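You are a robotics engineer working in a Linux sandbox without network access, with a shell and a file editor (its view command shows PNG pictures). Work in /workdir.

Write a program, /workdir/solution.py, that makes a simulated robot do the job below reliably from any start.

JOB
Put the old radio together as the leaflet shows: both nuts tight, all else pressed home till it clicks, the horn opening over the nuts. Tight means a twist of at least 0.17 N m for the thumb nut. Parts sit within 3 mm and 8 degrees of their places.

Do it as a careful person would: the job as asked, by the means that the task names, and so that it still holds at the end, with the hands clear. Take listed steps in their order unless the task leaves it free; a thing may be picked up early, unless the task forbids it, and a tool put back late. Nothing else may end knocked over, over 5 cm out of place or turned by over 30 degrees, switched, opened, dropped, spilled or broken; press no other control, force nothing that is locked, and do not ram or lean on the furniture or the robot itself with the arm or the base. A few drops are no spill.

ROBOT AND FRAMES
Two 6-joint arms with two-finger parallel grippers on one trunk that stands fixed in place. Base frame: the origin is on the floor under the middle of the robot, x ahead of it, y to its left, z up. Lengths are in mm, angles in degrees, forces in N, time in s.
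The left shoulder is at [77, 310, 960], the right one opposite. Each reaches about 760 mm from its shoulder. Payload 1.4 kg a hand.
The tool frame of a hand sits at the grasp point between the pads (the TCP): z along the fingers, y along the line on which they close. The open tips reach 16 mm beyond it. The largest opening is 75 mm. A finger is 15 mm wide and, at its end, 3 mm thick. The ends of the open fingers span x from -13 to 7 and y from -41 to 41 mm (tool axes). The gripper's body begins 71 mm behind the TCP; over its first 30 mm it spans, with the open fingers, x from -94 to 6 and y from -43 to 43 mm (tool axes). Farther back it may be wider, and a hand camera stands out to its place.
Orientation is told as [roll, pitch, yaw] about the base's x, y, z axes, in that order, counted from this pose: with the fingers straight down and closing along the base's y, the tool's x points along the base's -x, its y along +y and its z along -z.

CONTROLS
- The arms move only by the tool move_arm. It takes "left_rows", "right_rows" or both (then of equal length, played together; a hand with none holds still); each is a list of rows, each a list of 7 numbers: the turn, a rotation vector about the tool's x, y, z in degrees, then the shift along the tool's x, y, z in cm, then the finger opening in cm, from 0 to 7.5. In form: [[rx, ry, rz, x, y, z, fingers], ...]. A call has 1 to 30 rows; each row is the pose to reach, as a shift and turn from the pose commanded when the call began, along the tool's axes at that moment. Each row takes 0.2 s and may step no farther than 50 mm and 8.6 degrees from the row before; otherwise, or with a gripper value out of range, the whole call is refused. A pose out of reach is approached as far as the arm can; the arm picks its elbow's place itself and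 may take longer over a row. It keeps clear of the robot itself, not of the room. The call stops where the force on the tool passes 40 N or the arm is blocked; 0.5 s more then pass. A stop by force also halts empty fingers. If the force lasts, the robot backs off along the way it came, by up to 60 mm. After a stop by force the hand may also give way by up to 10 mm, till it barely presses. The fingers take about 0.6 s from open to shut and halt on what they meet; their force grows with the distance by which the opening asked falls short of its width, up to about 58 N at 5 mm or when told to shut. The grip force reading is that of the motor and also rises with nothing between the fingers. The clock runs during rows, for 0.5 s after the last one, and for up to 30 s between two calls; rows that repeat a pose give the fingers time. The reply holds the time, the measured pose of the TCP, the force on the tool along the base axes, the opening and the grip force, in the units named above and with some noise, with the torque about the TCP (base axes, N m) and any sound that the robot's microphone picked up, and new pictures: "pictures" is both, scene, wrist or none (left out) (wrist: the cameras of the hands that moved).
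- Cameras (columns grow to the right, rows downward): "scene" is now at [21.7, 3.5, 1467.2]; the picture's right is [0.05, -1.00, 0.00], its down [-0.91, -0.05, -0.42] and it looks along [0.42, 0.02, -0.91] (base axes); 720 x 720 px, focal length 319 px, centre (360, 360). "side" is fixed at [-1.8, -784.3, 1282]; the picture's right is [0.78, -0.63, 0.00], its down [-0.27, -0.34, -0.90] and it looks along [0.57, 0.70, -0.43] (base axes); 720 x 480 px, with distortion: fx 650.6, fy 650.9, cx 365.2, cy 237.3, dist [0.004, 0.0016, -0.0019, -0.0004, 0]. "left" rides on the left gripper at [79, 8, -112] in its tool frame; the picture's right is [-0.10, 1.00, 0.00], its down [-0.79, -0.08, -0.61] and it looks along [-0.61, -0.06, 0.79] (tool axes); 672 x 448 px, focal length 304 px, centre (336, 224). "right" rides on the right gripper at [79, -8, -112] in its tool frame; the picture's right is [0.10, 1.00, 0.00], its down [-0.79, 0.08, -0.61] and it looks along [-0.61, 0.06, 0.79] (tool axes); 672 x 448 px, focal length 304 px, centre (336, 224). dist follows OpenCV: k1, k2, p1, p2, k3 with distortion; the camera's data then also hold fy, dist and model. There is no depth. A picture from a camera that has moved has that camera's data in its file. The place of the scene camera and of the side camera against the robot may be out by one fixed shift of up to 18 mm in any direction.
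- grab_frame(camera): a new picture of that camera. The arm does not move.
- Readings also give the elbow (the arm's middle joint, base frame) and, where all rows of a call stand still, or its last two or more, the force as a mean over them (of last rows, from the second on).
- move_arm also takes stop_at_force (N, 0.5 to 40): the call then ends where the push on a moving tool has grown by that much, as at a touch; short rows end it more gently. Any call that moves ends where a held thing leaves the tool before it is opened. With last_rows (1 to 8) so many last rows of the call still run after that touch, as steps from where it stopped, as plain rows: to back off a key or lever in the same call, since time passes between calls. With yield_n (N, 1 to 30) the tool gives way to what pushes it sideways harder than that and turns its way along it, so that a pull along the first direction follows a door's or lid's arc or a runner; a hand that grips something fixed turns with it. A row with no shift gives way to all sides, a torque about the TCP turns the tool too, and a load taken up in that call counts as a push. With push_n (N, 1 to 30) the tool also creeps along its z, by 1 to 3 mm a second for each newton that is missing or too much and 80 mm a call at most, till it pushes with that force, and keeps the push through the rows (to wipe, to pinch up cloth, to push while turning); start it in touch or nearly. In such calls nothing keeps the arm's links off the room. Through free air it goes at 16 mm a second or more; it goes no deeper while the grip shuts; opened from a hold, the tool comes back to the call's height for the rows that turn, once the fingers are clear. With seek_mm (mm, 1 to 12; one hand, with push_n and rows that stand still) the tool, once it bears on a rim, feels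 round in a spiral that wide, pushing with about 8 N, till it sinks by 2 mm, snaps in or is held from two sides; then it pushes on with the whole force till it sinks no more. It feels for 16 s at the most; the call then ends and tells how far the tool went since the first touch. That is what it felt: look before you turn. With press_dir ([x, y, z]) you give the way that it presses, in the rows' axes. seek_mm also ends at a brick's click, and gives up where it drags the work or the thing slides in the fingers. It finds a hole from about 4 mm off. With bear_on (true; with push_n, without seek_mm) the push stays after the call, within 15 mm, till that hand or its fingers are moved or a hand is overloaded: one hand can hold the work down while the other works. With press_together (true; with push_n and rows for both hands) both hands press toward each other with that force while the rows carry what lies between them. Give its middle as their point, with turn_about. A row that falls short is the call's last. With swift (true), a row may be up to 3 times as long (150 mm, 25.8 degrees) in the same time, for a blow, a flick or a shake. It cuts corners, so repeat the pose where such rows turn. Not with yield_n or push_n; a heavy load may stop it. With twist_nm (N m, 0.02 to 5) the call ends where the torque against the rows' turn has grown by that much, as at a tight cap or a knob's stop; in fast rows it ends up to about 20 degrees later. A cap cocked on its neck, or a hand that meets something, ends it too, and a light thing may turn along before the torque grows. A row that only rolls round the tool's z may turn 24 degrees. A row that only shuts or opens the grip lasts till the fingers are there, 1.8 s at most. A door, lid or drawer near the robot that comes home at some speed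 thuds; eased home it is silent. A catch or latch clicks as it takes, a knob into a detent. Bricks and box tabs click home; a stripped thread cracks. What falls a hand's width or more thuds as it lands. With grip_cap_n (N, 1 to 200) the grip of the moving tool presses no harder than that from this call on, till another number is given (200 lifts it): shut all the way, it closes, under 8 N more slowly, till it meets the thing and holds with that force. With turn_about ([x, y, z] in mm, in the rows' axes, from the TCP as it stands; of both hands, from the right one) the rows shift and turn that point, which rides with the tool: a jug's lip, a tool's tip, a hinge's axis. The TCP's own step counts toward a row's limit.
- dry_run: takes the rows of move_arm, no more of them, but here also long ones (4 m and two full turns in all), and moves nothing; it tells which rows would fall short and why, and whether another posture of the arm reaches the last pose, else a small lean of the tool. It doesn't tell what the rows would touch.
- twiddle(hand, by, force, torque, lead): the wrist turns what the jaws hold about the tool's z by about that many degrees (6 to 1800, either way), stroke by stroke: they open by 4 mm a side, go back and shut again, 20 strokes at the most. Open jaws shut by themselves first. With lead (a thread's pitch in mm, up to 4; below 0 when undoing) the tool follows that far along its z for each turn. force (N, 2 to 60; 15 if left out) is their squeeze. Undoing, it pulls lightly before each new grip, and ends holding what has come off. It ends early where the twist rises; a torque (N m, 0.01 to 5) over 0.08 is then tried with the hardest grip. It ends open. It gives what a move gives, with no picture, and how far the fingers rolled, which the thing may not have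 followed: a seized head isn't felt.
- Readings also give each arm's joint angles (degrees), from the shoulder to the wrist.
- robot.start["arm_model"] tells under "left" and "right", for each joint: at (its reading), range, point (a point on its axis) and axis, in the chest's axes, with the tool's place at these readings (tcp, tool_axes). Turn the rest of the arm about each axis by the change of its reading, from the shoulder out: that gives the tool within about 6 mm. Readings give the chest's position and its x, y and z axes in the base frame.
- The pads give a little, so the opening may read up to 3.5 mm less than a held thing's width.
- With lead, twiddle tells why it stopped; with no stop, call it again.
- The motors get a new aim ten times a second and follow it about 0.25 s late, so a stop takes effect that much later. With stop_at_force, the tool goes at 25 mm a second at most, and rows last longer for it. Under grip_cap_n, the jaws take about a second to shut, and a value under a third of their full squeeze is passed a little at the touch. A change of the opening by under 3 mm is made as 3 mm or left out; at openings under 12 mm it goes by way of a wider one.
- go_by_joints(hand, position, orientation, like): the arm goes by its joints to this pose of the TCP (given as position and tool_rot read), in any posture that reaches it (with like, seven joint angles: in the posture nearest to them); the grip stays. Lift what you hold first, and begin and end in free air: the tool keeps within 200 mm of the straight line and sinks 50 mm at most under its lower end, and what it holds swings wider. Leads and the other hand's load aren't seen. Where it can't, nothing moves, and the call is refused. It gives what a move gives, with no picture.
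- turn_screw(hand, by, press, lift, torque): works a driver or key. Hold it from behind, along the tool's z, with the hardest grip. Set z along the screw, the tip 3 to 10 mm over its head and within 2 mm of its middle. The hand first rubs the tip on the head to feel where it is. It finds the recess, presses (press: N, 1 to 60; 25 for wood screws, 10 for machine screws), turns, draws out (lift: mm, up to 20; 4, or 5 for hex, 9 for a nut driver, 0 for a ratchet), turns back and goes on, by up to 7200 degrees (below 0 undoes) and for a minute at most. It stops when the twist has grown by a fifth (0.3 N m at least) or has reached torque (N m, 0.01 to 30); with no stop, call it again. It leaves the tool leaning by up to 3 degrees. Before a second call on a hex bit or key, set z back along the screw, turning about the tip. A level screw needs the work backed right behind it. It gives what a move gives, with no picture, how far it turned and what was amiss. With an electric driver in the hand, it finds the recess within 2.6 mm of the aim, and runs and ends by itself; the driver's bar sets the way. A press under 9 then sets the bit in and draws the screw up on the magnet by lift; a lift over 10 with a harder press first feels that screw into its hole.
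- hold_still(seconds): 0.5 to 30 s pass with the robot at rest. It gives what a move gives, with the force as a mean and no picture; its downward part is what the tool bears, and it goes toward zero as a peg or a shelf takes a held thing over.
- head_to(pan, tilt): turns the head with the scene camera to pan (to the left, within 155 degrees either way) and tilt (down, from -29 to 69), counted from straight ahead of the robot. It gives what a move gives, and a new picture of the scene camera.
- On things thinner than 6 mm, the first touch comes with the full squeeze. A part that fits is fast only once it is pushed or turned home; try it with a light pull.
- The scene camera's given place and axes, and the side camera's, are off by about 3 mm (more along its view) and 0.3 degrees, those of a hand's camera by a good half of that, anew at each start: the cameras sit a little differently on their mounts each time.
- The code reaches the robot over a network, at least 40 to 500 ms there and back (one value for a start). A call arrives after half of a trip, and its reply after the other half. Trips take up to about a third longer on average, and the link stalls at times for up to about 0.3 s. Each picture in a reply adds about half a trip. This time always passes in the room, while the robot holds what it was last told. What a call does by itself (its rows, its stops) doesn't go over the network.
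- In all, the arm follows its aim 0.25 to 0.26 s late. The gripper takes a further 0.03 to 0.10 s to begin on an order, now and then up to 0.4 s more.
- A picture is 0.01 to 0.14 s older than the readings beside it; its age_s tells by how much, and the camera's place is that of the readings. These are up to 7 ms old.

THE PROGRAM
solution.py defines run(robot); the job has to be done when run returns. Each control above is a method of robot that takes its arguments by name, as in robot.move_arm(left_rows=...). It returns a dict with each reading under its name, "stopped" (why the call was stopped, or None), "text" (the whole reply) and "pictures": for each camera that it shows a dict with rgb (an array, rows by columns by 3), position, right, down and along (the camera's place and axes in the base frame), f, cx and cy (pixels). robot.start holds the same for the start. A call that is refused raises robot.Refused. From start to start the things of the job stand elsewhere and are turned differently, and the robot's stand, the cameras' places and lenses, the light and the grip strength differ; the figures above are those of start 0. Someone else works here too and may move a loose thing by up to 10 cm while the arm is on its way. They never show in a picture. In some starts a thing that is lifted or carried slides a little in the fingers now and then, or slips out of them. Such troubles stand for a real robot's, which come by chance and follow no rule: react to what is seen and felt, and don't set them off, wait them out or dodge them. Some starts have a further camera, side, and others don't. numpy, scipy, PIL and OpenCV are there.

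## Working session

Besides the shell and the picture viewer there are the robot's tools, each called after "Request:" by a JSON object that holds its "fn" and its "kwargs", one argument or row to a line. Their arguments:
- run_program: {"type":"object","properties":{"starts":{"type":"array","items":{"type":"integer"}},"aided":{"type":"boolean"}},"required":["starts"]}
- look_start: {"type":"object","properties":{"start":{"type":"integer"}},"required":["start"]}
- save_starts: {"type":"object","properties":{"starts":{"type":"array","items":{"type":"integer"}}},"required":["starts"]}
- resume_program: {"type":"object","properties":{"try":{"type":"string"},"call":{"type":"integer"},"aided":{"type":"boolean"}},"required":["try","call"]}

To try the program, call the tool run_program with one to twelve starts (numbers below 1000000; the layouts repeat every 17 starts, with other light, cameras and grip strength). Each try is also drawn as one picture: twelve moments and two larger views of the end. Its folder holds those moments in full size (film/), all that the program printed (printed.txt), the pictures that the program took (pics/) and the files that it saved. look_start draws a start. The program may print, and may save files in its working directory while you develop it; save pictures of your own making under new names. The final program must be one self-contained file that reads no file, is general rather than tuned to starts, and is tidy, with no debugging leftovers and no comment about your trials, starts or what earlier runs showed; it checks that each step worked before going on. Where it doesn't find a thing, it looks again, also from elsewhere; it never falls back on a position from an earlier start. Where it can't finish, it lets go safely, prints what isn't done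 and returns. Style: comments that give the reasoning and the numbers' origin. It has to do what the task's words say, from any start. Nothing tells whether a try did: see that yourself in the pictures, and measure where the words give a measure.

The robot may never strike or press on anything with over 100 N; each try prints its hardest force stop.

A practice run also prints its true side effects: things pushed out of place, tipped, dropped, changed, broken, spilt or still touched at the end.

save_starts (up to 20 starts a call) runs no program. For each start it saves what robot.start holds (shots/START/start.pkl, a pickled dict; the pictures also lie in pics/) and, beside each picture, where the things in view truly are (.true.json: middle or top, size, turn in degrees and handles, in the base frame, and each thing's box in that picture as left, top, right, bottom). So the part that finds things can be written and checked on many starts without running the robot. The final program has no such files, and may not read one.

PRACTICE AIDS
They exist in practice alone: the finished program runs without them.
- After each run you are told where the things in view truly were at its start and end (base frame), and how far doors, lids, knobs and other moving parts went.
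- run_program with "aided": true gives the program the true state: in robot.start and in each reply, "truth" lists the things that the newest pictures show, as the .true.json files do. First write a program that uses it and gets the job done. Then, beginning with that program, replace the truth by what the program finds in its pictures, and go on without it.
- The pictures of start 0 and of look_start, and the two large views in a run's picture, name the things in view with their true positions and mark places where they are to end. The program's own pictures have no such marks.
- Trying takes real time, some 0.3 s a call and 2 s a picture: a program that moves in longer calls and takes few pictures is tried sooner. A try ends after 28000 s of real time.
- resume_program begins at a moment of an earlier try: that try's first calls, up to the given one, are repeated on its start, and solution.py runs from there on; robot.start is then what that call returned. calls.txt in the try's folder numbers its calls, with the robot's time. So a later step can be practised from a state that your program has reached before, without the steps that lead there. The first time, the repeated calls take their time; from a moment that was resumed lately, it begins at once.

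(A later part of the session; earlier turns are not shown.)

```bash
cd /workdir/runs; grep -v "calibration\|errors\|held #\|socket #" 012_start0/log.txt | cut -c1-215
```

```text
  18.9 survey #1 cabinet [591.4 -40.8 812.6] [ 0.  -0.  -0.2] []
  97.5 STATE ready call 32
  97.6 PLAN blue coil L grip 162 at [11.4 -0.  55.3] z [-0.87, 0.0, -0.5] cost 4.0 take 3.2 put 0.8 final
 106.2    loose #16 0.78 0.87 [469.6 161.6 755.1] z [-0.84, -0.54, -0.01]
 106.2   take blue coil [1.  1.1 1.3] [-3.3  0.4 -4.7]
 109.4    loose #17 0.74 0.86 [462.9 169.8 755.9] z [-0.72, -0.69, -0.01]
 109.4   at grip blue coil [1.9 3.1 0.7] [-5.8  0.2 -9. ]
 113.2   gripped left gap 48.4 blue coil 51 [ 0.2 -0.9 -0.1] [0.  0.1 0.1]
 126.1   line up left gap 48.4 [ 1.1 -2.   8. ] [-1.4 -0.1  0.3] [0.7 1.1 0.6] [0.1 0.1 0.2]
 131.8   line up left gap 48.4 [ 1.  -2.8  1.9] [-2.7  0.   0.1] [-0.6  1.3  0.3] [-0.   0.2  0. ]
 137.2   line up left gap 48.4 [ 0.6 -3.7 -0. ] [-3.5  0.3 -0. ] [-1.9  1.7 -0.1] [-0.2  0.1  0. ]
 142.8   line up left gap 48.4 [ 0.2 -8.6 -0.6] [-8.9  0.3  0.1] [-1.6  1.6  0.9] [-0.5 -0.2 -0.1]
 147.9 STATE lined10 call 49
 147.9 tilt 60.297574210409586 lever [ -17.9 -175.8 -188.6]
 155.4    peck -2.5 0 -> [ 4.5  0.8 -3.2] lag [ 0.  -0.2  0.6 -0.6  0.6 -0.2] [-6.9, -0.1, 2.4]
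 163.0    peck 2.5 0 -> [-1.4  1.3 -5.1] lag [ 0.1 -0.3  0.8 -0.7  0.4  0.1] [-8.2, -1.1, 0.8]
 170.0    peck 4.5 0 -> [-4.6  2.  -3.2] lag [ 0.  -0.1  1.1 -1.1  0.2  0. ] [-7.6, -1.9, 1.7]
 177.3    peck 0.7 2.5 -> [-0.6  0.9 -4.5] lag [-0.   0.8 -1.4  0.4  0.5  0.3] [-10.3, 0.0, 2.5]
 184.5    peck 0.7 -2.5 -> [-0.1  0.4 -4.2] lag [-0.  -0.   0.4  0.2  0.2  0.3] [-6.3, -0.6, 0.7]
 188.3   line up left gap 48.4 [ 0.2 -2.3  0.8] [-0.7 -0.6  0.1] [-2.   1.4  0.7] [-0.3  0.3  0. ]
 194.1    peck 0.7 0 -> [-0.9  0.2 -4.6] lag [-0.   0.6 -0.8  0.3 -0.   0.3] [-6.1, -0.7, 1.6]
 194.1 STATE in10 call 61
 196.3     pushed 2 h [-0.2  1.1  0.4] F [-9.9, -0.9, 4.8] T [0.08, -0.09, 0.15] lag [ 0.1  0.7 -0.7  0.5  1.4  0.2] gap 48.4 t 142.9 
 198.6     pushed 4 h [ 0.3  1.8 -0.3] F [4.1, 0.2, 5.8] T [0.63, -0.17, 0.2] lag [-0.   0.4  0.   0.2  3.1 -0.1] gap 48.4 t 144.3 
 201.1     pushed 8 h [ 0.1  3.6 -2.6] F [4.0, -1.3, 11.0] T [0.75, -0.23, 0.54] lag [ 0.   0.6  0.5 -0.2  5.9 -0.2] gap 48.4 t 145.8 
 203.1     pushed 12 h [-0.1  4.4 -4.4] F [0.1, -2.4, 15.8] T [0.94, -0.41, 0.75] lag [ 0.2  1.5 -0.3  0.8  9.2 -0.2] gap 48.4 t 147.3 
 205.5     pushed 16 h [-0.2  5.3 -6.9] F [0.2, -2.8, 20.6] T [1.02, -0.4, 0.68] lag [ 0.2  2.  -0.5  1.2 12.3 -0.7] gap 48.4 t 148.8 
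 207.4     pushed 20 h [-1.5  6.6 -9.8] F [-4.7, -4.1, 25.3] T [1.15, -0.55, 1.05] lag [ 0.3  1.4  1.6 -1.1 15.3 -1.1] gap 48.4 t 150.3 
 210.1     eased 3 h [ 0.2  3.2 -0.2] F [-8.6, -0.1, 10.8] T [0.7, -0.3, 0.32] lag [ 0.1  0.5  0.9 -0.7  4.  -1.3] gap 48.4 t 152.4 
 212.4     eased 1 h [-0.2  0.7  2.6] F [0.1, 0.0, 0.7] T [0.04, -0.13, -0.02] lag [ 0.   0.2 -0.6  0.7  2.2 -0.8] gap 48.4 t 153.9 
 213.6   rel held [-0.8 -0.2  3.5] [-0.8  2.7  0.2]
 215.5     opened h [-0.5  1.7  1.9] F [-6.26, -0.25, 2.26] T [0.04, -0.05, 0.08] lag [-0.  -0.3  0.9 -1.1  1.3 -0.8] gap 56.4 t 155.8 
 218.2    seated #30 0.76 [548.5  49.7 801.1] z [-0.0, 0.01, 1.0]
 218.3   rel [-1.4  0.4  0. ] [-0.1  0.7 -0.1]
 218.8 PLAN silver valve L grip 56 at [ 8.8 -0.  79.8] z [-0.87, 0.0, -0.5] cost 8.9 take 0.7 put 0.6 spare
 224.5    loose #32 0.39 0.80 [722.4 254.2 756.9] z [-0.92, 0.37, 0.11]
 224.5    loose #33 0.42 0.87 [719.6 183.5 757.6] z [0.07, 0.99, 0.09]
 224.6    loose #34 0.35 0.94 [711.9 188.6 768. ] z [-0.18, 0.98, 0.06]
 224.6    loose #35 0.30 0.94 [743.5 281.7 758.1] z [-0.45, -0.89, 0.09]
 224.6    loose #36 0.34 0.84 [703.9 291.8 770.4] z [-0.04, -0.99, 0.11]
 224.6    loose #37 0.25 0.79 [690.4 260.  747.2] z [0.03, 0.05, 1.0]
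 224.7    loose #38 0.51 0.85 [701.8 269.2 793. ] z [-0.87, 0.27, -0.41]
 224.7   take silver valve [-19.9   2.9  19.3] [  8.6 -30.6 -12.9]
 225.2 PLAN silver valve L grip 59 at [ 9. -0. 75.] z [-1.0, 0.0, -0.0] cost 10.8 take 1.4 put 0.7 spare
 228.0    loose #39 0.30 0.77 [690.4 260.3 793.3] z [-0.79, 0.46, -0.42]
 228.0    loose #40 0.29 0.70 [687.3 243.3 763.8] z [0.16, 0.98, 0.1]
 228.1    loose #41 0.33 0.80 [729.9 254.3 761.8] z [-0.95, 0.32, 0.05]
 228.1    loose #42 0.43 0.77 [742.2 280.6 756.5] z [-0.98, -0.18, 0.09]
 228.1    loose #43 0.28 0.67 [655.1 277.9 761. ] z [0.98, -0.16, 0.11]
 228.2    loose #44 0.27 0.71 [645.9 280.4 751.2] z [-0.01, 0.04, 1.0]
 228.3    loose #45 0.39 0.76 [647.6 279.5 832.7] z [-0.22, 0.22, -0.95]
 228.3   take silver valve [12.5  8.3  1.5] [ 21.6 -46.9  19.1]
 228.9 PLAN silver valve L grip 81 at [ 6.8 -0.   4.8] z [-0.87, 0.0, 0.5] cost 11.1 take 0.4 put 1.0 spare
 232.6    loose #46 0.34 0.56 [651.5 294.8 835.1] z [-0.25, 0.17, -0.95]
 232.6    loose #47 0.35 0.47 [571.6 315.7 756.8] z [0.99, -0.13, 0.09]
 232.6    loose #48 0.57 0.62 [679.1 262.1 754.5] z [-0.84, 0.55, 0.06]
 232.7    loose #49 0.26 0.49 [720.7 282.  759.9] z [-1.0, 0.02, 0.04]
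 232.7    loose #50 0.45 0.67 [592.3 340.  764.5] z [0.68, -0.73, 0.07]
 232.7    loose #51 0.28 0.61 [616.7 317.5 746.8] z [0.0, -0.01, 1.0]
 232.8    loose #52 0.32 0.73 [694.2 273.7 799.8] z [-0.79, 0.16, -0.6]
 232.8   take silver valve [27.3  9.7 86.1] [169.3 -12.9 -23. ]
 233.3 PLAN silver valve L grip 56 at [ 8.8 -0.  79.8] z [-0.87, 0.0, -0.5] cost 10.6 take 2.4 put 0.6 spare
 236.2    loose #53 0.31 0.73 [731.2 241.1 748.6] z [-0.92, 0.38, 0.08]
 236.3    loose #54 0.38 0.94 [701.5 172.4 762.2] z [0.29, 0.95, 0.11]
 236.3    loose #55 0.35 0.96 [720.5 164.1 756. ] z [0.01, 0.99, 0.11]
 236.3    loose #56 0.31 0.96 [756.9 234.5 758.5] z [-0.74, -0.67, 0.11]
 236.4    loose #57 0.40 0.79 [707.5 273.5 766.7] z [-0.06, -0.99, 0.11]
 236.4    loose #58 0.23 0.84 [679.1 259.3 748.2] z [-0.0, -0.03, 1.0]
 236.5    loose #59 0.22 0.87 [680.6 261.8 761.4] z [-0.51, 0.01, 0.86]
 236.5 SETBACK it is not where it was
 243.9 survey #60 cabinet [591.3 -40.8 812.6] [ 0. -0. -0.] []
 246.6 PLAN horn R grip 224 at [-35.2   3.1 121.1] z [0.24, 0.91, -0.34] cost 17.0 take 3.9 put 1.0 spare
 254.7    loose #61 0.26 0.72 [ 580.4 -307.4  796.6] z [0.36, -0.93, 0.01]
 254.7    loose #62 0.17 0.78 [ 496.6 -418.7  795.8] z [1.0, -0.07, 0.01]
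 254.7    loose #63 0.13 0.44 [ 739.1 -429.7  798.5] z [-0.64, 0.77, 0.0]
 254.8    loose #64 0.20 0.69 [ 694.6 -253.   794.7] z [-0.2, -0.98, 0.03]
 254.8    loose #65 0.43 0.71 [ 530.1 -339.2  796.6] z [0.7, -0.72, 0.01]
 254.8    loose #66 0.09 0.29 [ 588.6 -490.4  749.3] z [0.01, 0.01, 1.0]
 254.8    loose #67 0.07 0.25 [ 591.7 -489.1  748.4] z [-0.01, -0.0, 1.0]
 254.9    loose #68 0.06 0.22 [ 594.1 -487.   748.7] z [-0.01, -0.01, 1.0]
 254.9    loose #69 0.12 0.22 [ 570.4 -466.   747.7] z [-0.0, -0.01, 1.0]
 254.9    loose #70 0.15 0.50 [ 744.4 -336.9  770.3] z [-0.96, -0.29, 0.03]
 255.0    loose #71 0.13 0.66 [ 635.9 -272.5  771.9] z [0.27, -0.96, 0.03]
 255.0    loose #72 0.13 0.61 [ 587.6 -279.9  771.4] z [0.63, -0.77, 0.02]
 255.0    loose #73 0.17 0.62 [ 528.  -385.5  771.8] z [0.88, 0.48, 0.02]
 255.1    loose #74 0.13 0.69 [ 545.6 -293.   766.2] z [0.82, -0.57, 0.06]
 255.1    loose #75 0.22 0.74 [ 537.5 -327.7  768.2] z [0.91, -0.41, 0.06]
 255.2    loose #76 0.23 0.36 [ 688.2 -466.8  767.3] z [-0.25, 0.97, 0.06]
 255.2    loose #77 0.09 0.62 [ 677.4 -349.3  769.5] z [-0.58, -0.82, 0.03]
 255.3    loose #78 0.21 0.65 [ 508.  -378.1  812.4] z [0.84, -0.55, -0.02]
 255.3   take horn [  1.8   6.4 -17.8] [ -0.4 -28.6  -7.8]
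 257.6 PLAN horn R grip 6 at [-32.3  -0.  115.5] z [0.87, -0.0, 0.5] cost 20.4 take 0.5 put 0.6 spare
 263.4    loose #79 0.39 0.80 [ 550.9 -322.2  803.1] z [0.56, -0.83, 0.0]
 263.4    loose #80 0.14 0.66 [ 483.6 -401.2  798.7] z [1.0, 0.02, -0.01]
 263.5    loose #81 0.16 0.51 [ 662.9 -497.1  801. ] z [-0.49, 0.87, -0.01]
 263.5    loose #82 0.17 0.55 [ 611.2 -284.6  794.3] z [-0.16, -0.99, 0.04]
 263.5    loose #83 0.40 0.79 [ 586.7 -302.1  800.3] z [0.31, -0.95, 0.03]
 263.6    loose #84 0.10 0.70 [ 617.9 -389.4  748.8] z [-0.0, 0.0, 1.0]
 263.6    loose #85 0.10 0.55 [ 589.9 -376.6  748.5] z [0.01, -0.01, 1.0]
 263.7    loose #86 0.10 0.62 [ 603.  -426.8  748.4] z [0.0, -0.0, 1.0]
 263.7    loose #87 0.08 0.63 [ 604.1 -380.   747.8] z [0.0, 0.0, 1.0]
 263.7    loose #88 0.18 0.73 [ 724.8 -455.2  766.5] z [-0.96, 0.25, 0.09]
 263.8    loose #89 0.10 0.59 [ 585.1 -287.6  763.2] z [0.31, -0.94, 0.11]
 263.8    loose #90 0.18 0.78 [ 542.1 -308.1  767.1] z [0.7, -0.71, 0.02]
 263.8    loose #91 0.08 0.69 [ 483.6 -448.2  768.2] z [0.9, 0.44, 0.05]
 263.9    loose #92 0.11 0.69 [ 626.1 -279.7  770.1] z [-0.24, -0.97, 0.02]
 263.9    loose #93 0.10 0.67 [ 505.  -364.5  768.9] z [0.86, -0.5, 0.07]
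 263.9    loose #94 0.19 0.66 [ 702.7 -473.7  767.9] z [-0.69, 0.72, 0.03]
 264.0    loose #95 0.12 0.48 [ 663.2 -294.   768.2] z [-0.63, -0.77, 0.07]
 264.1    loose #96 0.43 0.81 [ 592.  -296.4  781.8] z [0.23, -0.96, 0.18]
 264.1   take horn [-2.7 16.2 -4.9] [14.  -2.1 22.3]
 266.4 PLAN horn R grip 5 at [-31.9  -0.  116.2] z [0.77, -0.0, 0.64] cost 20.6 take 0.5 put 0.6 spare
 270.7    loose #97 0.41 0.78 [ 571.5 -312.8  789.8] z [0.43, -0.9, 0.06]
 270.7    loose #98 0.14 0.19 [ 582.5 -478.1  797.9] z [0.16, 0.99, 0.02]
 270.7    loose #99 0.30 0.20 [ 652.3 -480.7  792.2] z [-0.34, 0.94, -0.05]
 270.8    loose #100 0.16 0.54 [ 629.8 -272.7  793.3] z [-0.15, -0.99, 0.05]
 270.8    loose #101 0.41 0.74 [ 565.7 -315.9  798.8] z [0.48, -0.88, 0.01]
 270.9    loose #102 0.18 0.53 [ 582.3 -365.6  747.9] z [-0.01, -0.01, 1.0]
 270.9    loose #103 0.13 0.57 [ 583.4 -367.1  747.3] z [0.01, -0.01, 1.0]
 270.9    loose #104 0.17 0.64 [ 583.7 -373.3  749.6] z [0.0, 0.0, 1.0]
 270.9    loose #105 0.17 0.65 [ 588.2 -367.5  750.7] z [-0.01, -0.02, 1.0]
 271.0    loose #106 0.11 0.41 [ 671.5 -463.9  766.1] z [-0.72, 0.69, 0.05]
 271.0    loose #107 0.12 0.41 [ 600.4 -278.7  766. ] z [0.25, -0.97, 0.03]
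 271.0    loose #108 0.21 0.44 [ 550.5 -304.1  763.5] z [0.62, -0.78, 0.04]
 271.1    loose #109 0.07 0.42 [ 610.9 -488.4  767. ] z [-0.24, 0.97, 0.04]
 271.1    loose #110 0.13 0.42 [ 616.3 -277.6  767.2] z [-0.08, -1.0, 0.05]
 271.1    loose #111 0.09 0.39 [ 498.  -334.9  772.2] z [0.87, -0.49, 0.04]
 271.1    loose #112 0.16 0.25 [ 600.3 -477.4  768.1] z [0.11, 0.99, 0.05]
 271.2    loose #113 0.09 0.50 [ 678.6 -290.1  768.8] z [-0.61, -0.79, 0.05]
 271.3    loose #114 0.41 0.78 [ 571.3 -313.7  788.3] z [0.43, -0.9, 0.06]
 271.3   take horn [ 2.3 -1.8  7.8] [-2.7 -1.5 -7.3]
 274.7    loose #115 0.45 0.76 [ 599.  -304.5  788.2] z [0.22, -0.97, 0.06]
 274.7   at grip horn [2.3 1.2 2.3] [ 7.7 -0.3  9.6]
 278.1   gripped right gap 18.4 horn 19.50 [-0.4 -0.3  0.4] [-0.1  0.   0.3]
 288.0   laid right gap 18.4 [ 1.5 -4.4 -1.7] [-0.3 -0.  -0.1] [-0.2  0.3  0.3 -0.5  0.  -0.4]
 292.7 PLAN horn R grip 147 at [-0.2 -0.  46.8] z [0.77, 0.0, -0.64] cost 13.2 take 0.8 put 0.8 spare
 298.5    loose #117 0.34 0.24 [ 498.9 -474.9  802.3] z [-0.5, -0.87, -0.01]
 298.5    loose #118 0.24 0.40 [ 380.6 -681.4  807.2] z [0.49, 0.87, -0.02]
 298.5    loose #119 0.07 0.23 [ 439.2 -697.1  800.4] z [-0.0, 1.0, 0.02]
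 298.6    loose #120 0.27 0.32 [ 502.1 -467.9  801.9] z [-0.5, -0.87, -0.0]
 298.6    loose #121 0.13 0.32 [ 431.  -444.8  798.1] z [0.0, -1.0, 0.02]
 298.6    loose #122 0.00 0.31 [ 423.8 -613.1  748.6] z [0.0, 0.0, 1.0]
 298.6    loose #123 0.22 0.35 [ 414.  -594.   748.1] z [0.03, -0.06, 1.0]
 298.7    loose #124 0.16 0.13 [ 417.  -606.5  748. ] z [-0.03, -0.01, 1.0]
 298.7    loose #125 0.15 0.17 [ 434.5 -613.   747.8] z [0.0, -0.01, 1.0]
 298.7    loose #126 0.09 0.27 [ 491.8 -677.6  767.5] z [-0.45, 0.89, 0.05]
 298.7    loose #127 0.06 0.15 [ 452.5 -485.6  767.3] z [-0.07, -1.0, 0.06]
 298.8    loose #128 0.15 0.17 [ 324.9 -607.3  768.8] z [0.95, 0.31, 0.04]
 298.8    loose #129 0.17 0.25 [ 379.3 -669.   768.3] z [0.4, 0.92, 0.05]
 298.8    loose #130 0.22 0.13 [ 463.6 -488.   769.7] z [-0.45, -0.89, 0.05]
 298.8    loose #131 0.08 0.21 [ 390.7 -676.   769.8] z [0.53, 0.85, 0.06]
 298.9    loose #132 0.20 0.25 [ 404.4 -678.   769.6] z [0.45, 0.89, 0.05]
 298.9    loose #133 0.05 0.13 [ 493.4 -506.7  768.8] z [-0.72, -0.69, 0.04]
 299.0    loose #134 0.35 0.36 [ 500.8 -464.1  803.4] z [-0.48, -0.88, -0.0]
 299.0 SETBACK it is not where it was
 305.6 survey #135 cabinet [591.4 -40.9 812.6] [ 0. -0. -0.] []
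```

```bash
cd /workdir/runs; grep -v "calibration\|errors\|held #\|socket #" 012_start3/log.txt | awk '{ if ($2=="loose") {n++; if (n<=1) print} else {n=0; print} }' | cut -c1-200; cat /workdir/dev/mont.py
```

```text
  15.7 survey #1 cabinet [527.9 -18.8 808.4] [ 0.   0.  -0.5] []
  98.3 STATE ready call 32
  98.3 PLAN horn R grip 379 at [ -9.3   0.  147.7] z [-0.5, -0.0, -0.87] cost 2.8 take 0.4 put 2.4 final
 104.4    loose #16 0.40 0.92 [ 544.8 -340.9  744.3] z [0.01, 0.01, 1.0]
 105.0   take horn [ 7.5 -0.3 -4.1] [1.2 0.3 0.6]
 108.9    loose #34 0.36 0.94 [ 546.3 -341.   744. ] z [0.01, 0.02, 1.0]
 108.9   at grip horn [0.5 0.2 1.9] [ 1.5 -0.   1.1]
 110.5   gripped right gap 22.4 horn 26.00 [0.5 0.2 1.9] [ 1.5 -0.   1.1]
 118.0   line up right gap 22.4 [ 1.3 -4.1  3.3] [-0.1 -1.   0.1] [-0.6  3.7  3.1] [ 0.5  0.9 -0.2]
 121.9   line up right gap 22.4 [4.  2.9 1.7] [ 0.4 -0.2 -0.6] [-3.5  2.6  0.6] [0.2 0.5 0.3]
 125.7   line up right gap 22.4 [-4.1 -1.1  2.2] [-0.3  0.1 -0.1] [-1.7  2.8  1. ] [0.3 0.9 0. ]
 129.8   line up right gap 22.4 [1.5 2.  0.6] [ 0.2  1.  -0.4] [-3.2  0.8 -0.1] [0.1 0.1 0.6]
 129.8 STATE lined11 call 46
 129.8 tilt 31.013066070064276 lever [  78.1   11.6 -402.8]
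 135.2    peck 0.7 0 -> [7.6 0.1 0.3] lag [ 0.1  0.2  0.6  0.6 -0.   0.4] [-7.5, -3.1, -1.3]
 144.0    peck 2.5 0 -> [ 0.7 -0.4 -0.3] lag [-0.1 -0.2  1.4 -0.8  0.2  0.1] [6.1, 1.8, 6.7]
 153.2    peck 1 1.5 -> [ 1.8  2.6 -1.1] lag [ 0.1  0.   0.8 -0.3 -0.4  0.2] [-7.7, -3.3, -0.1]
 161.5    peck 1 -1.5 -> [-1.9 -0.7 -1.4] lag [ 0.1 -0.2  1.2 -1.2 -0.5  0.4] [-8.9, -3.4, -0.9]
 164.6 STATE in11 call 54
 167.4     pushed 2 h [-2.5  0.6 18.3] F [6.0, 2.0, 7.9] T [0.0, 0.4, 0.03] lag [-0.   1.2 -1.1  1.1 -0.1  0.3] gap 22.4 t 121.8 
 169.7     pushed 4 h [ 1.7  1.5 16.7] F [3.9, 1.3, 10.2] T [0.0, 0.41, 0.02] lag [ 0.   1.5 -0.9  2.5  0.1  0.4] gap 22.4 t 123.2 
 172.0     pushed 8 h [ 1.7  0.9 15.9] F [-5.6, -2.7, 5.9] T [0.07, 0.22, 0.04] lag [ 0.   1.1 -0.   3.   0.3  0.3] gap 22.4 t 124.7 
 174.5     pushed 12 h [ 1.9  0.9 14.5] F [-4.6, -2.7, 10.8] T [0.14, 0.33, 0.02] lag [-0.   1.2  0.4  4.3  0.6  0.2] gap 22.4 t 126.1 
 176.7     pushed 16 h [ 2.8  0.5 12.8] F [-3.9, -1.3, 12.9] T [0.08, 0.26, -0.02] lag [0.  1.6 0.2 6.  0.8 0.2] gap 22.4 t 127.5 
 178.8     pushed 20 h [ 7.1  0.9 10.9] F [-0.6, -1.0, 17.4] T [0.08, 0.39, 0.03] lag [0.  1.9 0.2 8.1 1.1 0.2] gap 22.4 t 129.0 
 181.3     eased 3 h [14.   0.8 14.8] F [-7.2, -2.0, 0.4] T [0.03, -0.04, -0.02] lag [ 0.1  0.9 -0.6  2.4  0.4  0.2] gap 22.8 t 130.6 
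 184.1     eased 1 h [14.3 -0.8 15.3] F [-7.9, -2.0, -3.3] T [-0.02, -0.09, 0.01] lag [ 0.   0.9 -1.5  1.2  0.2  0.1] gap 22.8 t 132.4 
 185.5   rel held [-19.1  -2.4  11.1] [-0.6 -1.9  1.5]
 187.6     opened h [14.8 -0.6 16.6] F [-6.63, -2.09, -1.95] T [-0.01, -0.05, 0.02] lag [0.  0.1 0.4 0.1 0.2 0.1] gap 30.4 t 134.4 
 191.2    seated #47 0.05 [ 570.4 -142.2  788.7] z [-0.01, 0.0, 1.0]
 191.5   rel [-5.  -3.7 -7.1] [-0.6 -2.3  1. ]
 191.5 PLAN green coil L grip 196 at [12.  -0.8 53.1] z [-0.94, 0.12, -0.32] cost 5.1 take 3.4 put 1.7 final
 200.4    loose #51 0.91 0.90 [515.7 342.5 749.5] z [-0.79, 0.61, -0.01]
 200.4   take green coil [-0.4 -1.   3.2] [-0.3  0.6 -0.6]
 203.0    loose #52 0.81 0.90 [515.5 343.1 750.2] z [-0.79, 0.61, -0.01]
 203.0   at grip green coil [ 0.7 -0.   0.1] [ 0.3 -0.1 -0.5]
 205.0   gripped left gap 49.0 green coil 51 [ 0.7 -0.   0.1] [ 0.3 -0.1 -0.5]
 214.9   line up left gap 49.0 [ 2.  -2.   9.6] [-0.2 -0.6 -0.2] [-2.2  2.6 -0.4] [0.4 0.3 0. ]
 217.6   line up left gap 49.0 [ 0.3  1.2 -1.4] [-0.5 -0.5  0.2] [-2.1  2.6 -0.7] [0.6 0.2 0. ]
 217.6 STATE lined9 call 77
 217.6 tilt 71.1400827689977 lever [ -34.6 -183.8 -148.6]
 221.4    peck 0.7 0 -> [ 0.5  0.6 -2.8] lag [ 0.   0.2 -0.1 -0.7  0.6 -0.3] [1.1, 0.6, 0.3]
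 226.7    peck 2.5 0 -> [-2.6  1.8 -2.2] lag [-0.2 -0.6  1.5 -2.7  1.  -1.4] [-6.4, -0.8, 4.0]
 232.9    peck 1 1.5 -> [-0.1  0.5 -5. ] lag [ 0.1  0.4 -0.2 -0.6 -0.2  0.1] [-6.3, -0.8, 2.6]
 232.9 STATE in9 call 82
 235.1     pushed 2 h [ 0.1  0.6 -0.5] F [-1.4, -0.4, 3.2] T [0.04, 0.02, -0.05] lag [ 0.1  0.4  0.3 -0.7  0.4 -0.1] gap 49.0 t 173.5 
 237.3     pushed 4 h [ 0.1  0.7 -0.9] F [3.4, 1.5, 3.2] T [0.05, 0.03, 0.01] lag [ 0.1  0.5 -0.  -0.4  2.7 -0.2] gap 49.0 t 174.9 
 239.5     pushed 8 h [-0.1  2.  -2.9] F [-4.1, -0.5, 8.9] T [-0.08, 0.02, 0.02] lag [ 0.   0.6  0.6 -1.8  5.3 -0.8] gap 49.0 t 176.4 
 241.7     pushed 12 h [ 0.1  3.  -4.7] F [-1.7, -0.5, 13.4] T [-0.02, 0.03, -0.03] lag [ 0.1  0.9  0.5 -2.3  8.7 -1.2] gap 49.0 t 177.8 
 244.0     pushed 16 h [-0.3  3.6 -6.6] F [2.5, 0.0, 16.7] T [-0.24, 0.13, -0.3] lag [ 0.1  1.3  0.3 -2.8 12.  -1.2] gap 49.0 t 179.2 snap
 246.6     eased 3 h [ 0.9  2.2 -2.7] F [-2.7, -1.6, 5.4] T [0.11, -0.05, 0.06] lag [ 0.2  0.6  0.1 -0.6  2.7 -0.4] gap 48.6 t 181.1 
 248.6     eased 1 h [ 1.1  0.6 -1. ] F [3.6, 2.0, -1.3] T [-0.08, -0.04, -0.17] lag [ 0.2  0.5 -0.4  0.4  1.  -0.2] gap 48.6 t 182.5 
 249.8   rel held [-0.3 -0.1 -0.7] [-0.3  0.1 -0.6]
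 251.2     opened h [-0.2  2.2 -2.9] F [2.08, 1.05, -1.17] T [-0.1, 0.03, 0.0] lag [ 0.2  0.5 -0.4  0.4  0.1  0.5] gap 56.7 t 184.2 
 253.9    seated #59 0.79 [484.9 120.7 795.5] z [0.02, 0.02, 1.0]
 254.0   rel [-1.3  0.8 -0.7] [ 0.5  0.7 -0.9]
 254.6 PLAN silver valve L grip 56 at [ 8.8 -0.  79.8] z [-0.87, 0.0, -0.5] cost 9.8 take 0.7 put 1.2 spare
 260.1    loose #61 0.47 0.72 [543.4 459.5 759. ] z [-0.99, -0.08, 0.06]
 260.4   take silver valve [ 5.1 12.1 -2. ] [ 3.2 -1.6  6.8]
 261.0 PLAN silver valve L grip 56 at [ 8.8 -0.  79.8] z [-0.87, 0.0, -0.5] cost 9.8 take 0.7 put 1.2 spare
 263.8    loose #68 0.51 0.62 [545.9 459.9 757.8] z [-0.99, -0.16, 0.04]
 264.0   take silver valve [-1.  -6.3  3.7] [-2.3 -1.3 -4. ]
 267.0    loose #75 0.37 0.71 [536.6 443.7 757.5] z [-0.99, 0.11, 0.05]
 267.0   at grip silver valve [10.   6.2 -4.3] [ 7.   0.5 13.5]
 269.3   gripped left gap 0.0 silver valve 21.60 [ 0.8 -0.3  0.2] [0.2 0.4 0.2]
 269.3 SETBACK the fingers did not close on it as they should
 275.6 survey #76 cabinet [528.  -18.8 808.4] [ 0.   0.  -0.5] []
 276.1 PLAN blue coil L grip 198 at [12.   0.7 49.1] z [-1.0, 0.0, 0.0] cost 14.0 take 2.8 put 1.6 spare
 280.7    loose #77 0.94 0.88 [509.5 238.8 750.2] z [-0.75, 0.66, -0.01]
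 280.7   take blue coil [ 1.2 -0.7  2.2] [-0.1  0.5 -2.2]
 283.2    loose #78 0.93 0.91 [509.9 239.6 750. ] z [-0.75, 0.66, -0.01]
 283.2   at grip blue coil [-1.7  0.2 -0.2] [-0.3  0.1 -0.3]
 284.7   gripped left gap 49.0 blue coil 51 [-1.7  0.2 -0.2] [-0.3  0.1 -0.3]
 292.2   laid left gap 49.0 [ 0.5 -2.1  3.5] [-0.1  0.   0.1] [-0.1  0.4  0.4 -0.8 -0.1 -0.2]
 294.4 PLAN blue coil L grip 151 at [-7.9  0.  60.2] z [0.77, -0.0, -0.64] cost 3.3 take 2.1 put 1.2 final
 300.8    loose #80 0.91 0.70 [388.6 406.4 752.3] z [-0.52, 0.86, -0.02]
 300.8   take blue coil [-0.4  1.9  0.5] [ 0.6  0.  -1.1]
 303.3    loose #81 0.90 0.69 [389.4 402.8 749.7] z [-0.51, 0.86, -0.02]
 303.3   at grip blue coil [-0.3  1.2 11.1] [-0.7  0.1  0.7]
 304.4   call 119 STOPPED stopped in row 4 (left hand): the force on the tool passed its limit at 40 N (the readings are from after the stop); the commanded pose is now the measured one
 305.9   gripped left gap 48.3 blue coil 51 [-1.1  2.1 11.7] [-0.3  0.4  1.5]
 314.8   line up left gap 48.3 [-6.4  0.8  8.6] [ 0.4  0.5 -1.2] [ 2.7 -0.7 -0.6] [-0.7 -0.3 -0.7]
 317.3   line up left gap 48.3 [ 2.5 -1.  -1.2] [ 0.1 -1.9 -1. ] [ 3.1 -0.3  0.1] [-0.8 -0.3 -0.6]
 320.4   line up left gap 48.3 [-1.6  0.  -0.3] [0.2 2.7 1.5] [ 2.6 -0.1  0.9] [-0.7 -0.3 -0.6]
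 323.8   line up left gap 48.3 [0.6 0.2 0.8] [ 0.4 -0.2 -1.1] [0.8 0.8 0.1] [-0.8 -0.4 -0.3]
 323.8 STATE lined10 call 130
 323.8 tilt 51.29642708790099 lever [  19.8 -124.5 -291.6]
 328.4    peck 0.7 0 -> [ 2.7 -1.7 -2.4] lag [-0.   0.2  0.4 -0.3  1.4  0.4] [-5.9, 2.7, 7.4]
 334.7    peck 2.5 0 -> [-0.9 -1.4 -2.1] lag [-0.3  0.6 -0.1 -0.1  1.4  0.2] [1.9, 1.9, 7.1]
 339.2    peck 1 1.5 -> [ 0.8  1.4 -2.3] lag [-0.1  0.6 -0.1  0.2  0.9  0.3] [1.1, 2.7, 7.4]
 343.2    peck 1 -1.5 -> [-0.8 -2.  -2.2] lag [-0.2  0.7 -0.1 -0.2  0.6  0.4] [-3.0, 1.6, 5.9]
 344.3 STATE in10 call 138
 345.8     pushed 2 h [-1.6  1.1  9.4] F [2.7, 2.0, 7.8] T [0.11, 0.2, 0.04] lag [-0.2  0.6 -0.8  1.1  1.6  0.5] gap 48.3 t 278.2 
 347.4     pushed 4 h [-1.9 -0.   7.6] F [1.0, 3.6, 13.2] T [0.12, 0.32, -0.07] lag [-0.2  1.2 -0.3  1.4  2.9  0.8] gap 48.3 t 279.7 
 348.7     pushed 8 h [-2.3 -0.3  7.2] F [2.4, 2.3, 14.8] T [0.03, 0.34, -0.05] lag [-0.2  1.1 -0.4  2.9  4.8  0.6] gap 48.3 t 281.1 
 350.1     pushed 12 h [-3.1  0.4  6.3] F [-3.5, 2.4, 16.2] T [-0.17, 0.31, -0.05] lag [-0.   1.3  0.1  3.4  6.4  0.7] gap 48.3 t 282.6 
 351.5     pushed 16 h [-4.8  1.5  4.7] F [0.0, 1.8, 21.4] T [-0.18, 0.41, -0.04] lag [-0.1  1.4  0.5  4.1  8.6  0.7] gap 48.3 t 284.0 
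 353.1     pushed 20 h [-6.8  2.8  2.2] F [0.7, 1.6, 25.2] T [-0.18, 0.43, 0.03] lag [ 0.   1.6  0.6  5.2 10.5  0.9] gap 48.3 t 285.4 
 355.5     eased 3 h [-2.2 -1.5  8.2] F [-2.5, 3.2, 10.6] T [0.01, 0.17, 0.03] lag [-0.2  0.6 -0.   2.1  2.7  0.6] gap 48.3 t 287.3 
 357.1     eased 1 h [-1.4 -3.1 10.1] F [-5.7, 2.0, 4.2] T [0.01, 0.01, 0.02] lag [ 0.   0.5 -0.5  1.1  0.8  0.3] gap 48.3 t 288.7 
 358.3   rel held [ 0.7  2.4 11. ] [ 3.7 -1.6 -4. ]
 359.9     opened h [ 0.4 -0.8  7.4] F [-1.14, 0.79, 2.28] T [-0.07, 0.0, -0.02] lag [ 0.1  0.4 -0.7  1.2  0.3  0.3] gap 56.3 t 290.3 
 362.2    seated #92 0.14 [487.3  68.7 795.3] z [0.03, -0.05, 1.0]
 362.3   rel [ 4.1 -0.3 -2.5] [-1.3  3.   3.1]
import sys,cv2,numpy as np
# usage: mont.py out cols scale rot180 crop(x0,y0,x1,y1|-) files...
out,cols,sc,rot,crop=sys.argv[1],int(sys.argv[2]),float(sys.argv[3]),int(sys.argv[4]),sys.argv[5]
ims=[]
for f in sys.argv[6:]:
    im=cv2.imread(f)
    if crop!='-':
        x0,y0,x1,y1=map(int,crop.split(','));im=im[y0:y1,x0:x1]
    if rot: im=im[::-1,::-1]
    im=cv2.resize(im,None,fx=sc,fy=sc,interpolation=cv2.INTER_CUBIC if sc>1 else cv2.INTER_AREA)
    cv2.putText(im,f.split('/')[-1][:-4],(3,12),0,0.45,(0,255,255),1)
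    ims.append(im)
H=max(i.shape[0] for i in ims);W=max(i.shape[1] for i in ims)
ims=[cv2.copyMakeBorder(i,0,H-i.shape[0],0,W-i.shape[1],0) for i in ims]
while len(ims)%cols: ims.append(ims[0]*0)
cv2.imwrite(out,np.vstack([np.hstack(ims[i:i+cols]) for i in range(0,len(ims),cols)]))
```

```bash
cd /workdir; python dev/mont.py v/a.png 4 1 0 - runs/012_start5/o/00{16,35,36}_* runs/012_start5/o/00{37,39}_* runs/012_start0/o/00{32,38,48}_* runs/012_start3/o/00{61,68,75,16}_*; ls runs/012_start5/o | tr '\n' ' '
```

```text
0001_survey.jpg 0002_calibration.jpg 0003_calibration.jpg 0004_calibration.jpg 0005_calibration.jpg 0006_calibration.jpg 0007_calibration.jpg 0008_calibration.jpg 0009_calibration.jpg 0010_calibration.jpg 0011_calibration.jpg 0012_calibration.jpg 0013_calibration.jpg 0014_calibration.jpg 0015_calibration.jpg 0016_loose.jpg 0017_loose.jpg 0018_loose.jpg 0019_loose.jpg 0020_loose.jpg 0021_loose.jpg 0022_loose.jpg 0023_loose.jpg 0024_survey.jpg 0025_loose.jpg 0026_loose.jpg 0027_held.jpg 0028_socket.jpg 0029_held.jpg 0030_socket.jpg 0031_held.jpg 0032_socket.jpg 0033_seated.jpg 0034_socket.jpg 0035_loose.jpg 0036_loose.jpg 0037_held.jpg 0038_socket.jpg 0039_held.jpg 0040_socket.jpg 
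```

View /workdir/v/a.png

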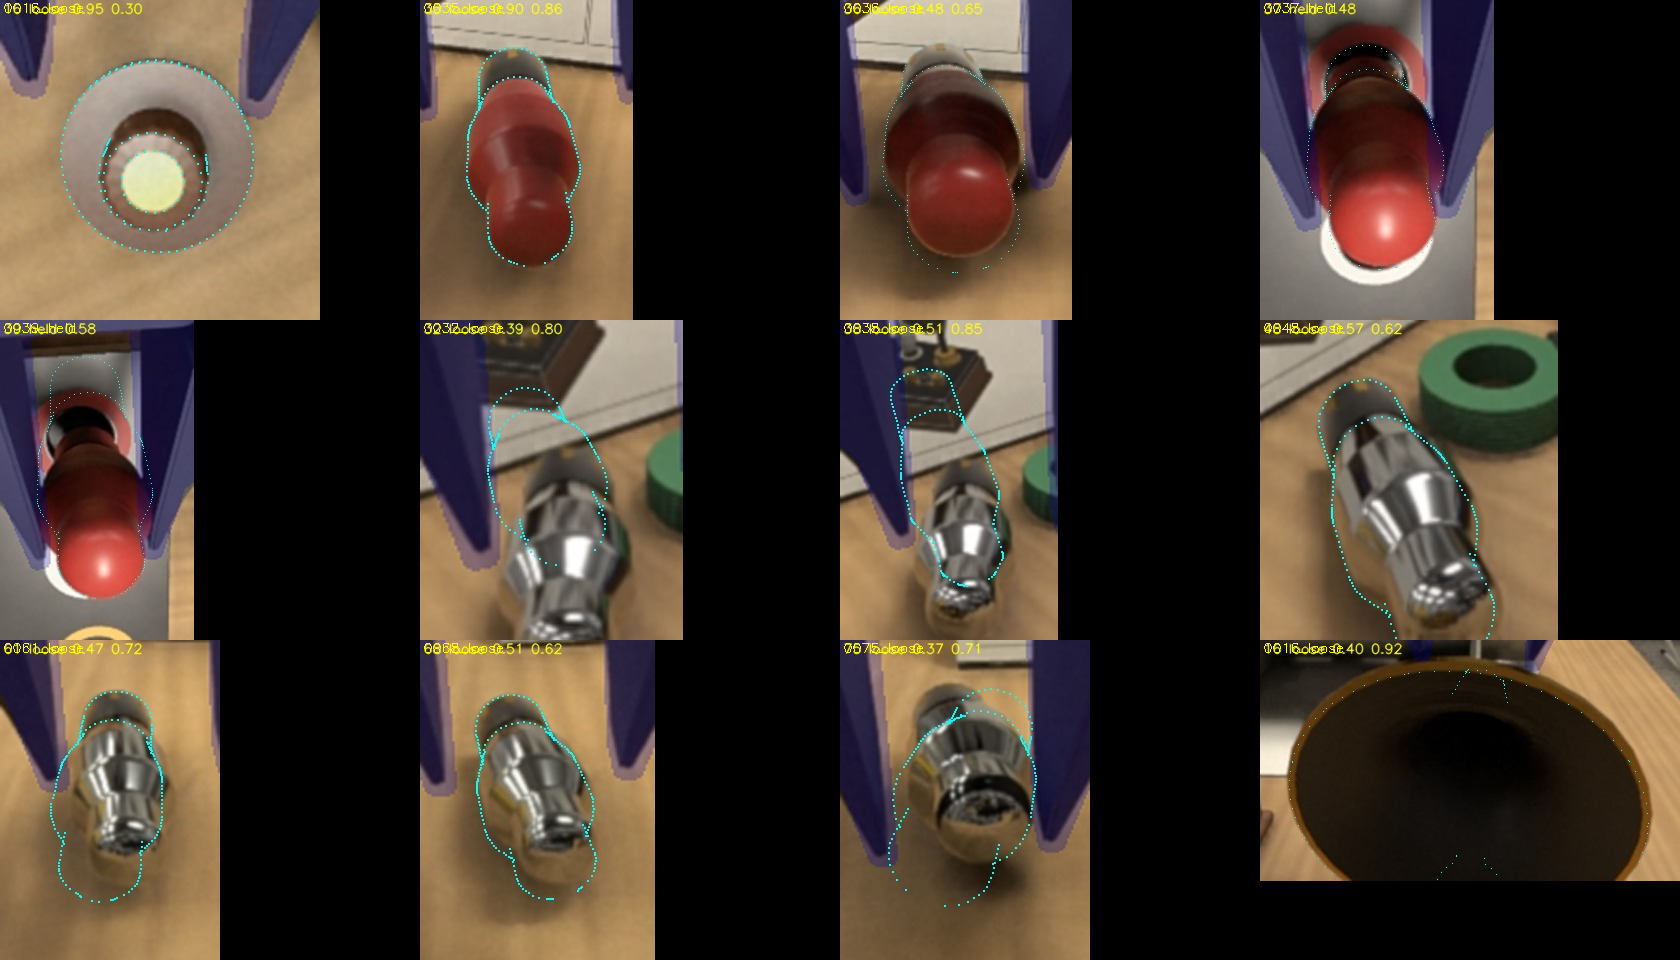

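```bash
cd /workdir; ls runs/012_start0 runs/012_start0/pics | head -40 | tr '\n' ' '; echo; cat runs/012_start0/pics/$(ls runs/012_start0/pics | grep json | sed -n 20p) | head -c 1500; echo; cat dev/lib.py; cat dev/t6.py; grep -A22 "^=== 34 " runs/012_start0/replies.txt | cut -c1-600
```

```text
runs/012_start0: calls.txt film film.png log.txt o pics printed.txt replies.txt solution.py state_in10.pkl state_lined10.pkl state_ready.pkl  runs/012_start0/pics: 000_left.json 000_left.png 000_right.json 000_right.png 000_scene.json 000_scene.png 000_side.json 000_side.png 004_scene.json 004_scene.png 007_left.json 007_left.png 009_left.json 009_left.png 012_left.json 012_left.png 014_left.json 014_left.png 017_left.json 017_left.png 019_left.json 019_left.png 022_left.json 022_left.png 026_right.json 
{"position": [278.1, 70.9, 860.8], "right": [-0.3647, 0.9291, 0.062], "down": [0.3715, 0.0841, 0.9247], "along": [0.8538, 0.3603, -0.3758], "f": 304.4, "cx": 336.0, "cy": 224.0, "age_s": 0.045}
import sys,glob,pickle,time,os
sys.path.insert(0,'/workdir/dev')
for _f in sorted(glob.glob('/workdir/src/[a-y]_*.py')): exec(compile(open(_f).read(),_f,'exec'))
np.set_printoptions(precision=2,suppress=True,linewidth=170)
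def loadlog(d):
    L=pickle.load(open(d+'/log.pkl','rb'))
    for e in L:
        for c,p in e['pics'].items(): p['path']=d+'/'+p['file']
    return L
def withrgb(p): return dict(p,rgb=cv2.imread(p['path'])[:,:,::-1].copy())
def tile(ims,cols,out='/workdir/v/a.png'):
    H=max(i.shape[0] for i in ims);W=max(i.shape[1] for i in ims)
    ims=[cv2.copyMakeBorder(np.ascontiguousarray(i),0,H-i.shape[0],0,W-i.shape[1],0) for i in ims]
    while len(ims)%cols: ims.append(ims[0]*0)
    cv2.imwrite(out,np.vstack([np.hstack(ims[i:i+cols]) for i in range(0,len(ims),cols)])[:,:,::-1])
def overlay(view,items,pad=12,size=(400,300),flip=False,rgb=None):
    im=np.clip(view.rgb,0,255).astype(np.uint8) if rgb is None else rgb
    im=im.copy();im[view.free==0]=im[view.free==0]*.75+(0,0,30)
    U=[view.project(carry(T,s.edges(carry(inv(T),view.eye))[0]))[0] for s,T in items];uv=np.vstack(U)
    lo=np.clip(uv.min(0)-pad,0,np.array(im.shape[1::-1])-20).astype(int);hi=np.maximum(uv.max(0)+pad,lo+20).astype(int);im=im[lo[1]:hi[1],lo[0]:hi[0]]
    k=min(size[0]/im.shape[1],size[1]/im.shape[0]);im=cv2.resize(im,None,fx=k,fy=k,interpolation=cv2.INTER_CUBIC)
    for a in np.round((uv-lo+.5)*k-.5).astype(int):
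        if 0<=a[0]<im.shape[1] and 0<=a[1]<im.shape[0]: im[a[1]:a[1]+1+(k>3),a[0]:a[0]+1+(k>3)]=(0,255,255)
    return im[::-1,::-1] if flip else im
def scenes():
    for d in sorted(glob.glob('/workdir/runs/00[467]_*')):
        L=loadlog(d)
        if len(L)>3: yield d,withrgb(L[3]['pics']['scene']),L[0]['truth']
KINDS=PARTS+[HOLDER]
def truth_poses(truth):
    """cabinet pose and the part poses (in the order of KINDS) from a full truth list"""
    c=truth[0];cab=shift(np.array(c['centre'])+[0,0,25])@turn(Z,c['yaw']+90);out=[]
    assert len(truth)==14
    for k,t in zip(KINDS,truth[1:]):
        n=t['name'];y=t['yaw'];tilt=t['tilt']
        R={'brass link':turn(Z,y),'radio valve':turn(Z,y+90)@turn(X,-tilt),'tuning coil':turn(Z,y)@turn(Y,tilt),'speaker horn':turn(Z,y-90)@turn(Y,tilt),'coil holder':turn(Z,y+90)}.get(n,pose())
        out.append(shift(t['centre'])@R@shift(-k.shape.middle))
    return cab,out
import os;os.environ['OMP_NUM_THREADS']='1';os.environ['OPENBLAS_NUM_THREADS']='1'
exec(open('/workdir/dev/lib.py').read());from par import pmap
cv2.setNumThreads(0)
DEBUG=[]
NAME={'link':'brass link','thumb nut':'thumb nut','horn':'speaker horn','coil holder':'coil holder'}
def tname(k): return NAME.get(k.name) or {'knob':'radio knob','valve':'radio valve','coil':'tuning coil'}[k.name.split()[1]]
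def one(a):
    d,p,truth=a
    t0=time.time();b=Bench();ok=b.first_sight(p);t1=time.time();b.survey(p);t2=time.time()
    off=b.cabinet[:3,3]-truth[0]['centre']-[0,0,25];s=''
    for th in b.things:
        if th.T is None: s+=' NONE:'+th.kind.name;continue
        c=carry(th.T,th.kind.shape.middle)-off;e=min((c-t['centre'] for t in truth if t['name']==tname(th.kind)),key=np.linalg.norm)
        if np.linalg.norm(e)>6: s+=' %s%s'%(th.kind.name,e.round())
    before=[t.T for t in b.things]
    print(d[-8:],ok,'%.1f %.1f'%(t1-t0,t2-t1),s,flush=True)
    if len(sys.argv)>1:
        for x in DEBUG: print('  %s %s %.1f sc %.0f sh %.2f f %.2f'%x)
    v=View(p);v.T=b.head_error@v.T
    return d,(b.cabinet,b.table,b.wall,b.rim,before),overlay(v,b.standing(),size=(800,330) if len(sys.argv)==1 else (1600,700),rgb=p['rgb'],pad=12 if len(sys.argv)==1 else 60)
R=pmap(one,[a for a in scenes() if len(sys.argv)==1 or a[0][-2:] in sys.argv[1:]])
ims=[r[2] for r in R]
if len(sys.argv)==1:
    pickle.dump({r[0]:r[1] for r in R},open('dev/benches.pkl','wb'));tile(ims[:8],2);tile(ims[8:],2,'v/b.png')
else: tile(ims,1)
=== 34 move_arm {'left_rows': 16}
t: 88.6
left_position: [394.1, 120.2, 802.7]
left_tool_rot: [0.8, -30.3, 25.9]
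left_ft_force: [-2.2, 2.1, 2.7]
left_wrist_torque: [0.0, 0.05, -0.06]
left_finger_gap: 65.0
left_grasp_force: 0.1
left_joint angles: [34.5, 26.8, 0.0, 115.2, 22.8, 116.4, 57.1]
left_elbow: [174.1, 220.8, 1196.2]
right_position: [208.9, -515.3, 1040.9]
right_tool_rot: [0.0, -10.1, -55.3]
right_ft_force: [1.0, -0.7, 1.3]
right_wrist_torque: [-0.04, 0.02, 0.0]
right_finger_gap: 75.0
right_grasp_force: 0.0
right_joint angles: [-55.3, -0.4, 0.0, 90.1, 80.2, 90.0, 0.0]
right_elbow: [69.9, -315.2, 1224.2]
left joints allow a turn about the tool's z of: [180.0, -60.0]
chest position: [0.1, 0.0, 960.0]
chest axes: [[1.0, 0.0, 0.0], [0.0, 1.0, 0.0], [0.0, 0.0, 1.0]]
head pan, tilt: [0.0, 56.0]
=== 35 grab_frame {'camera': 'left'}
```

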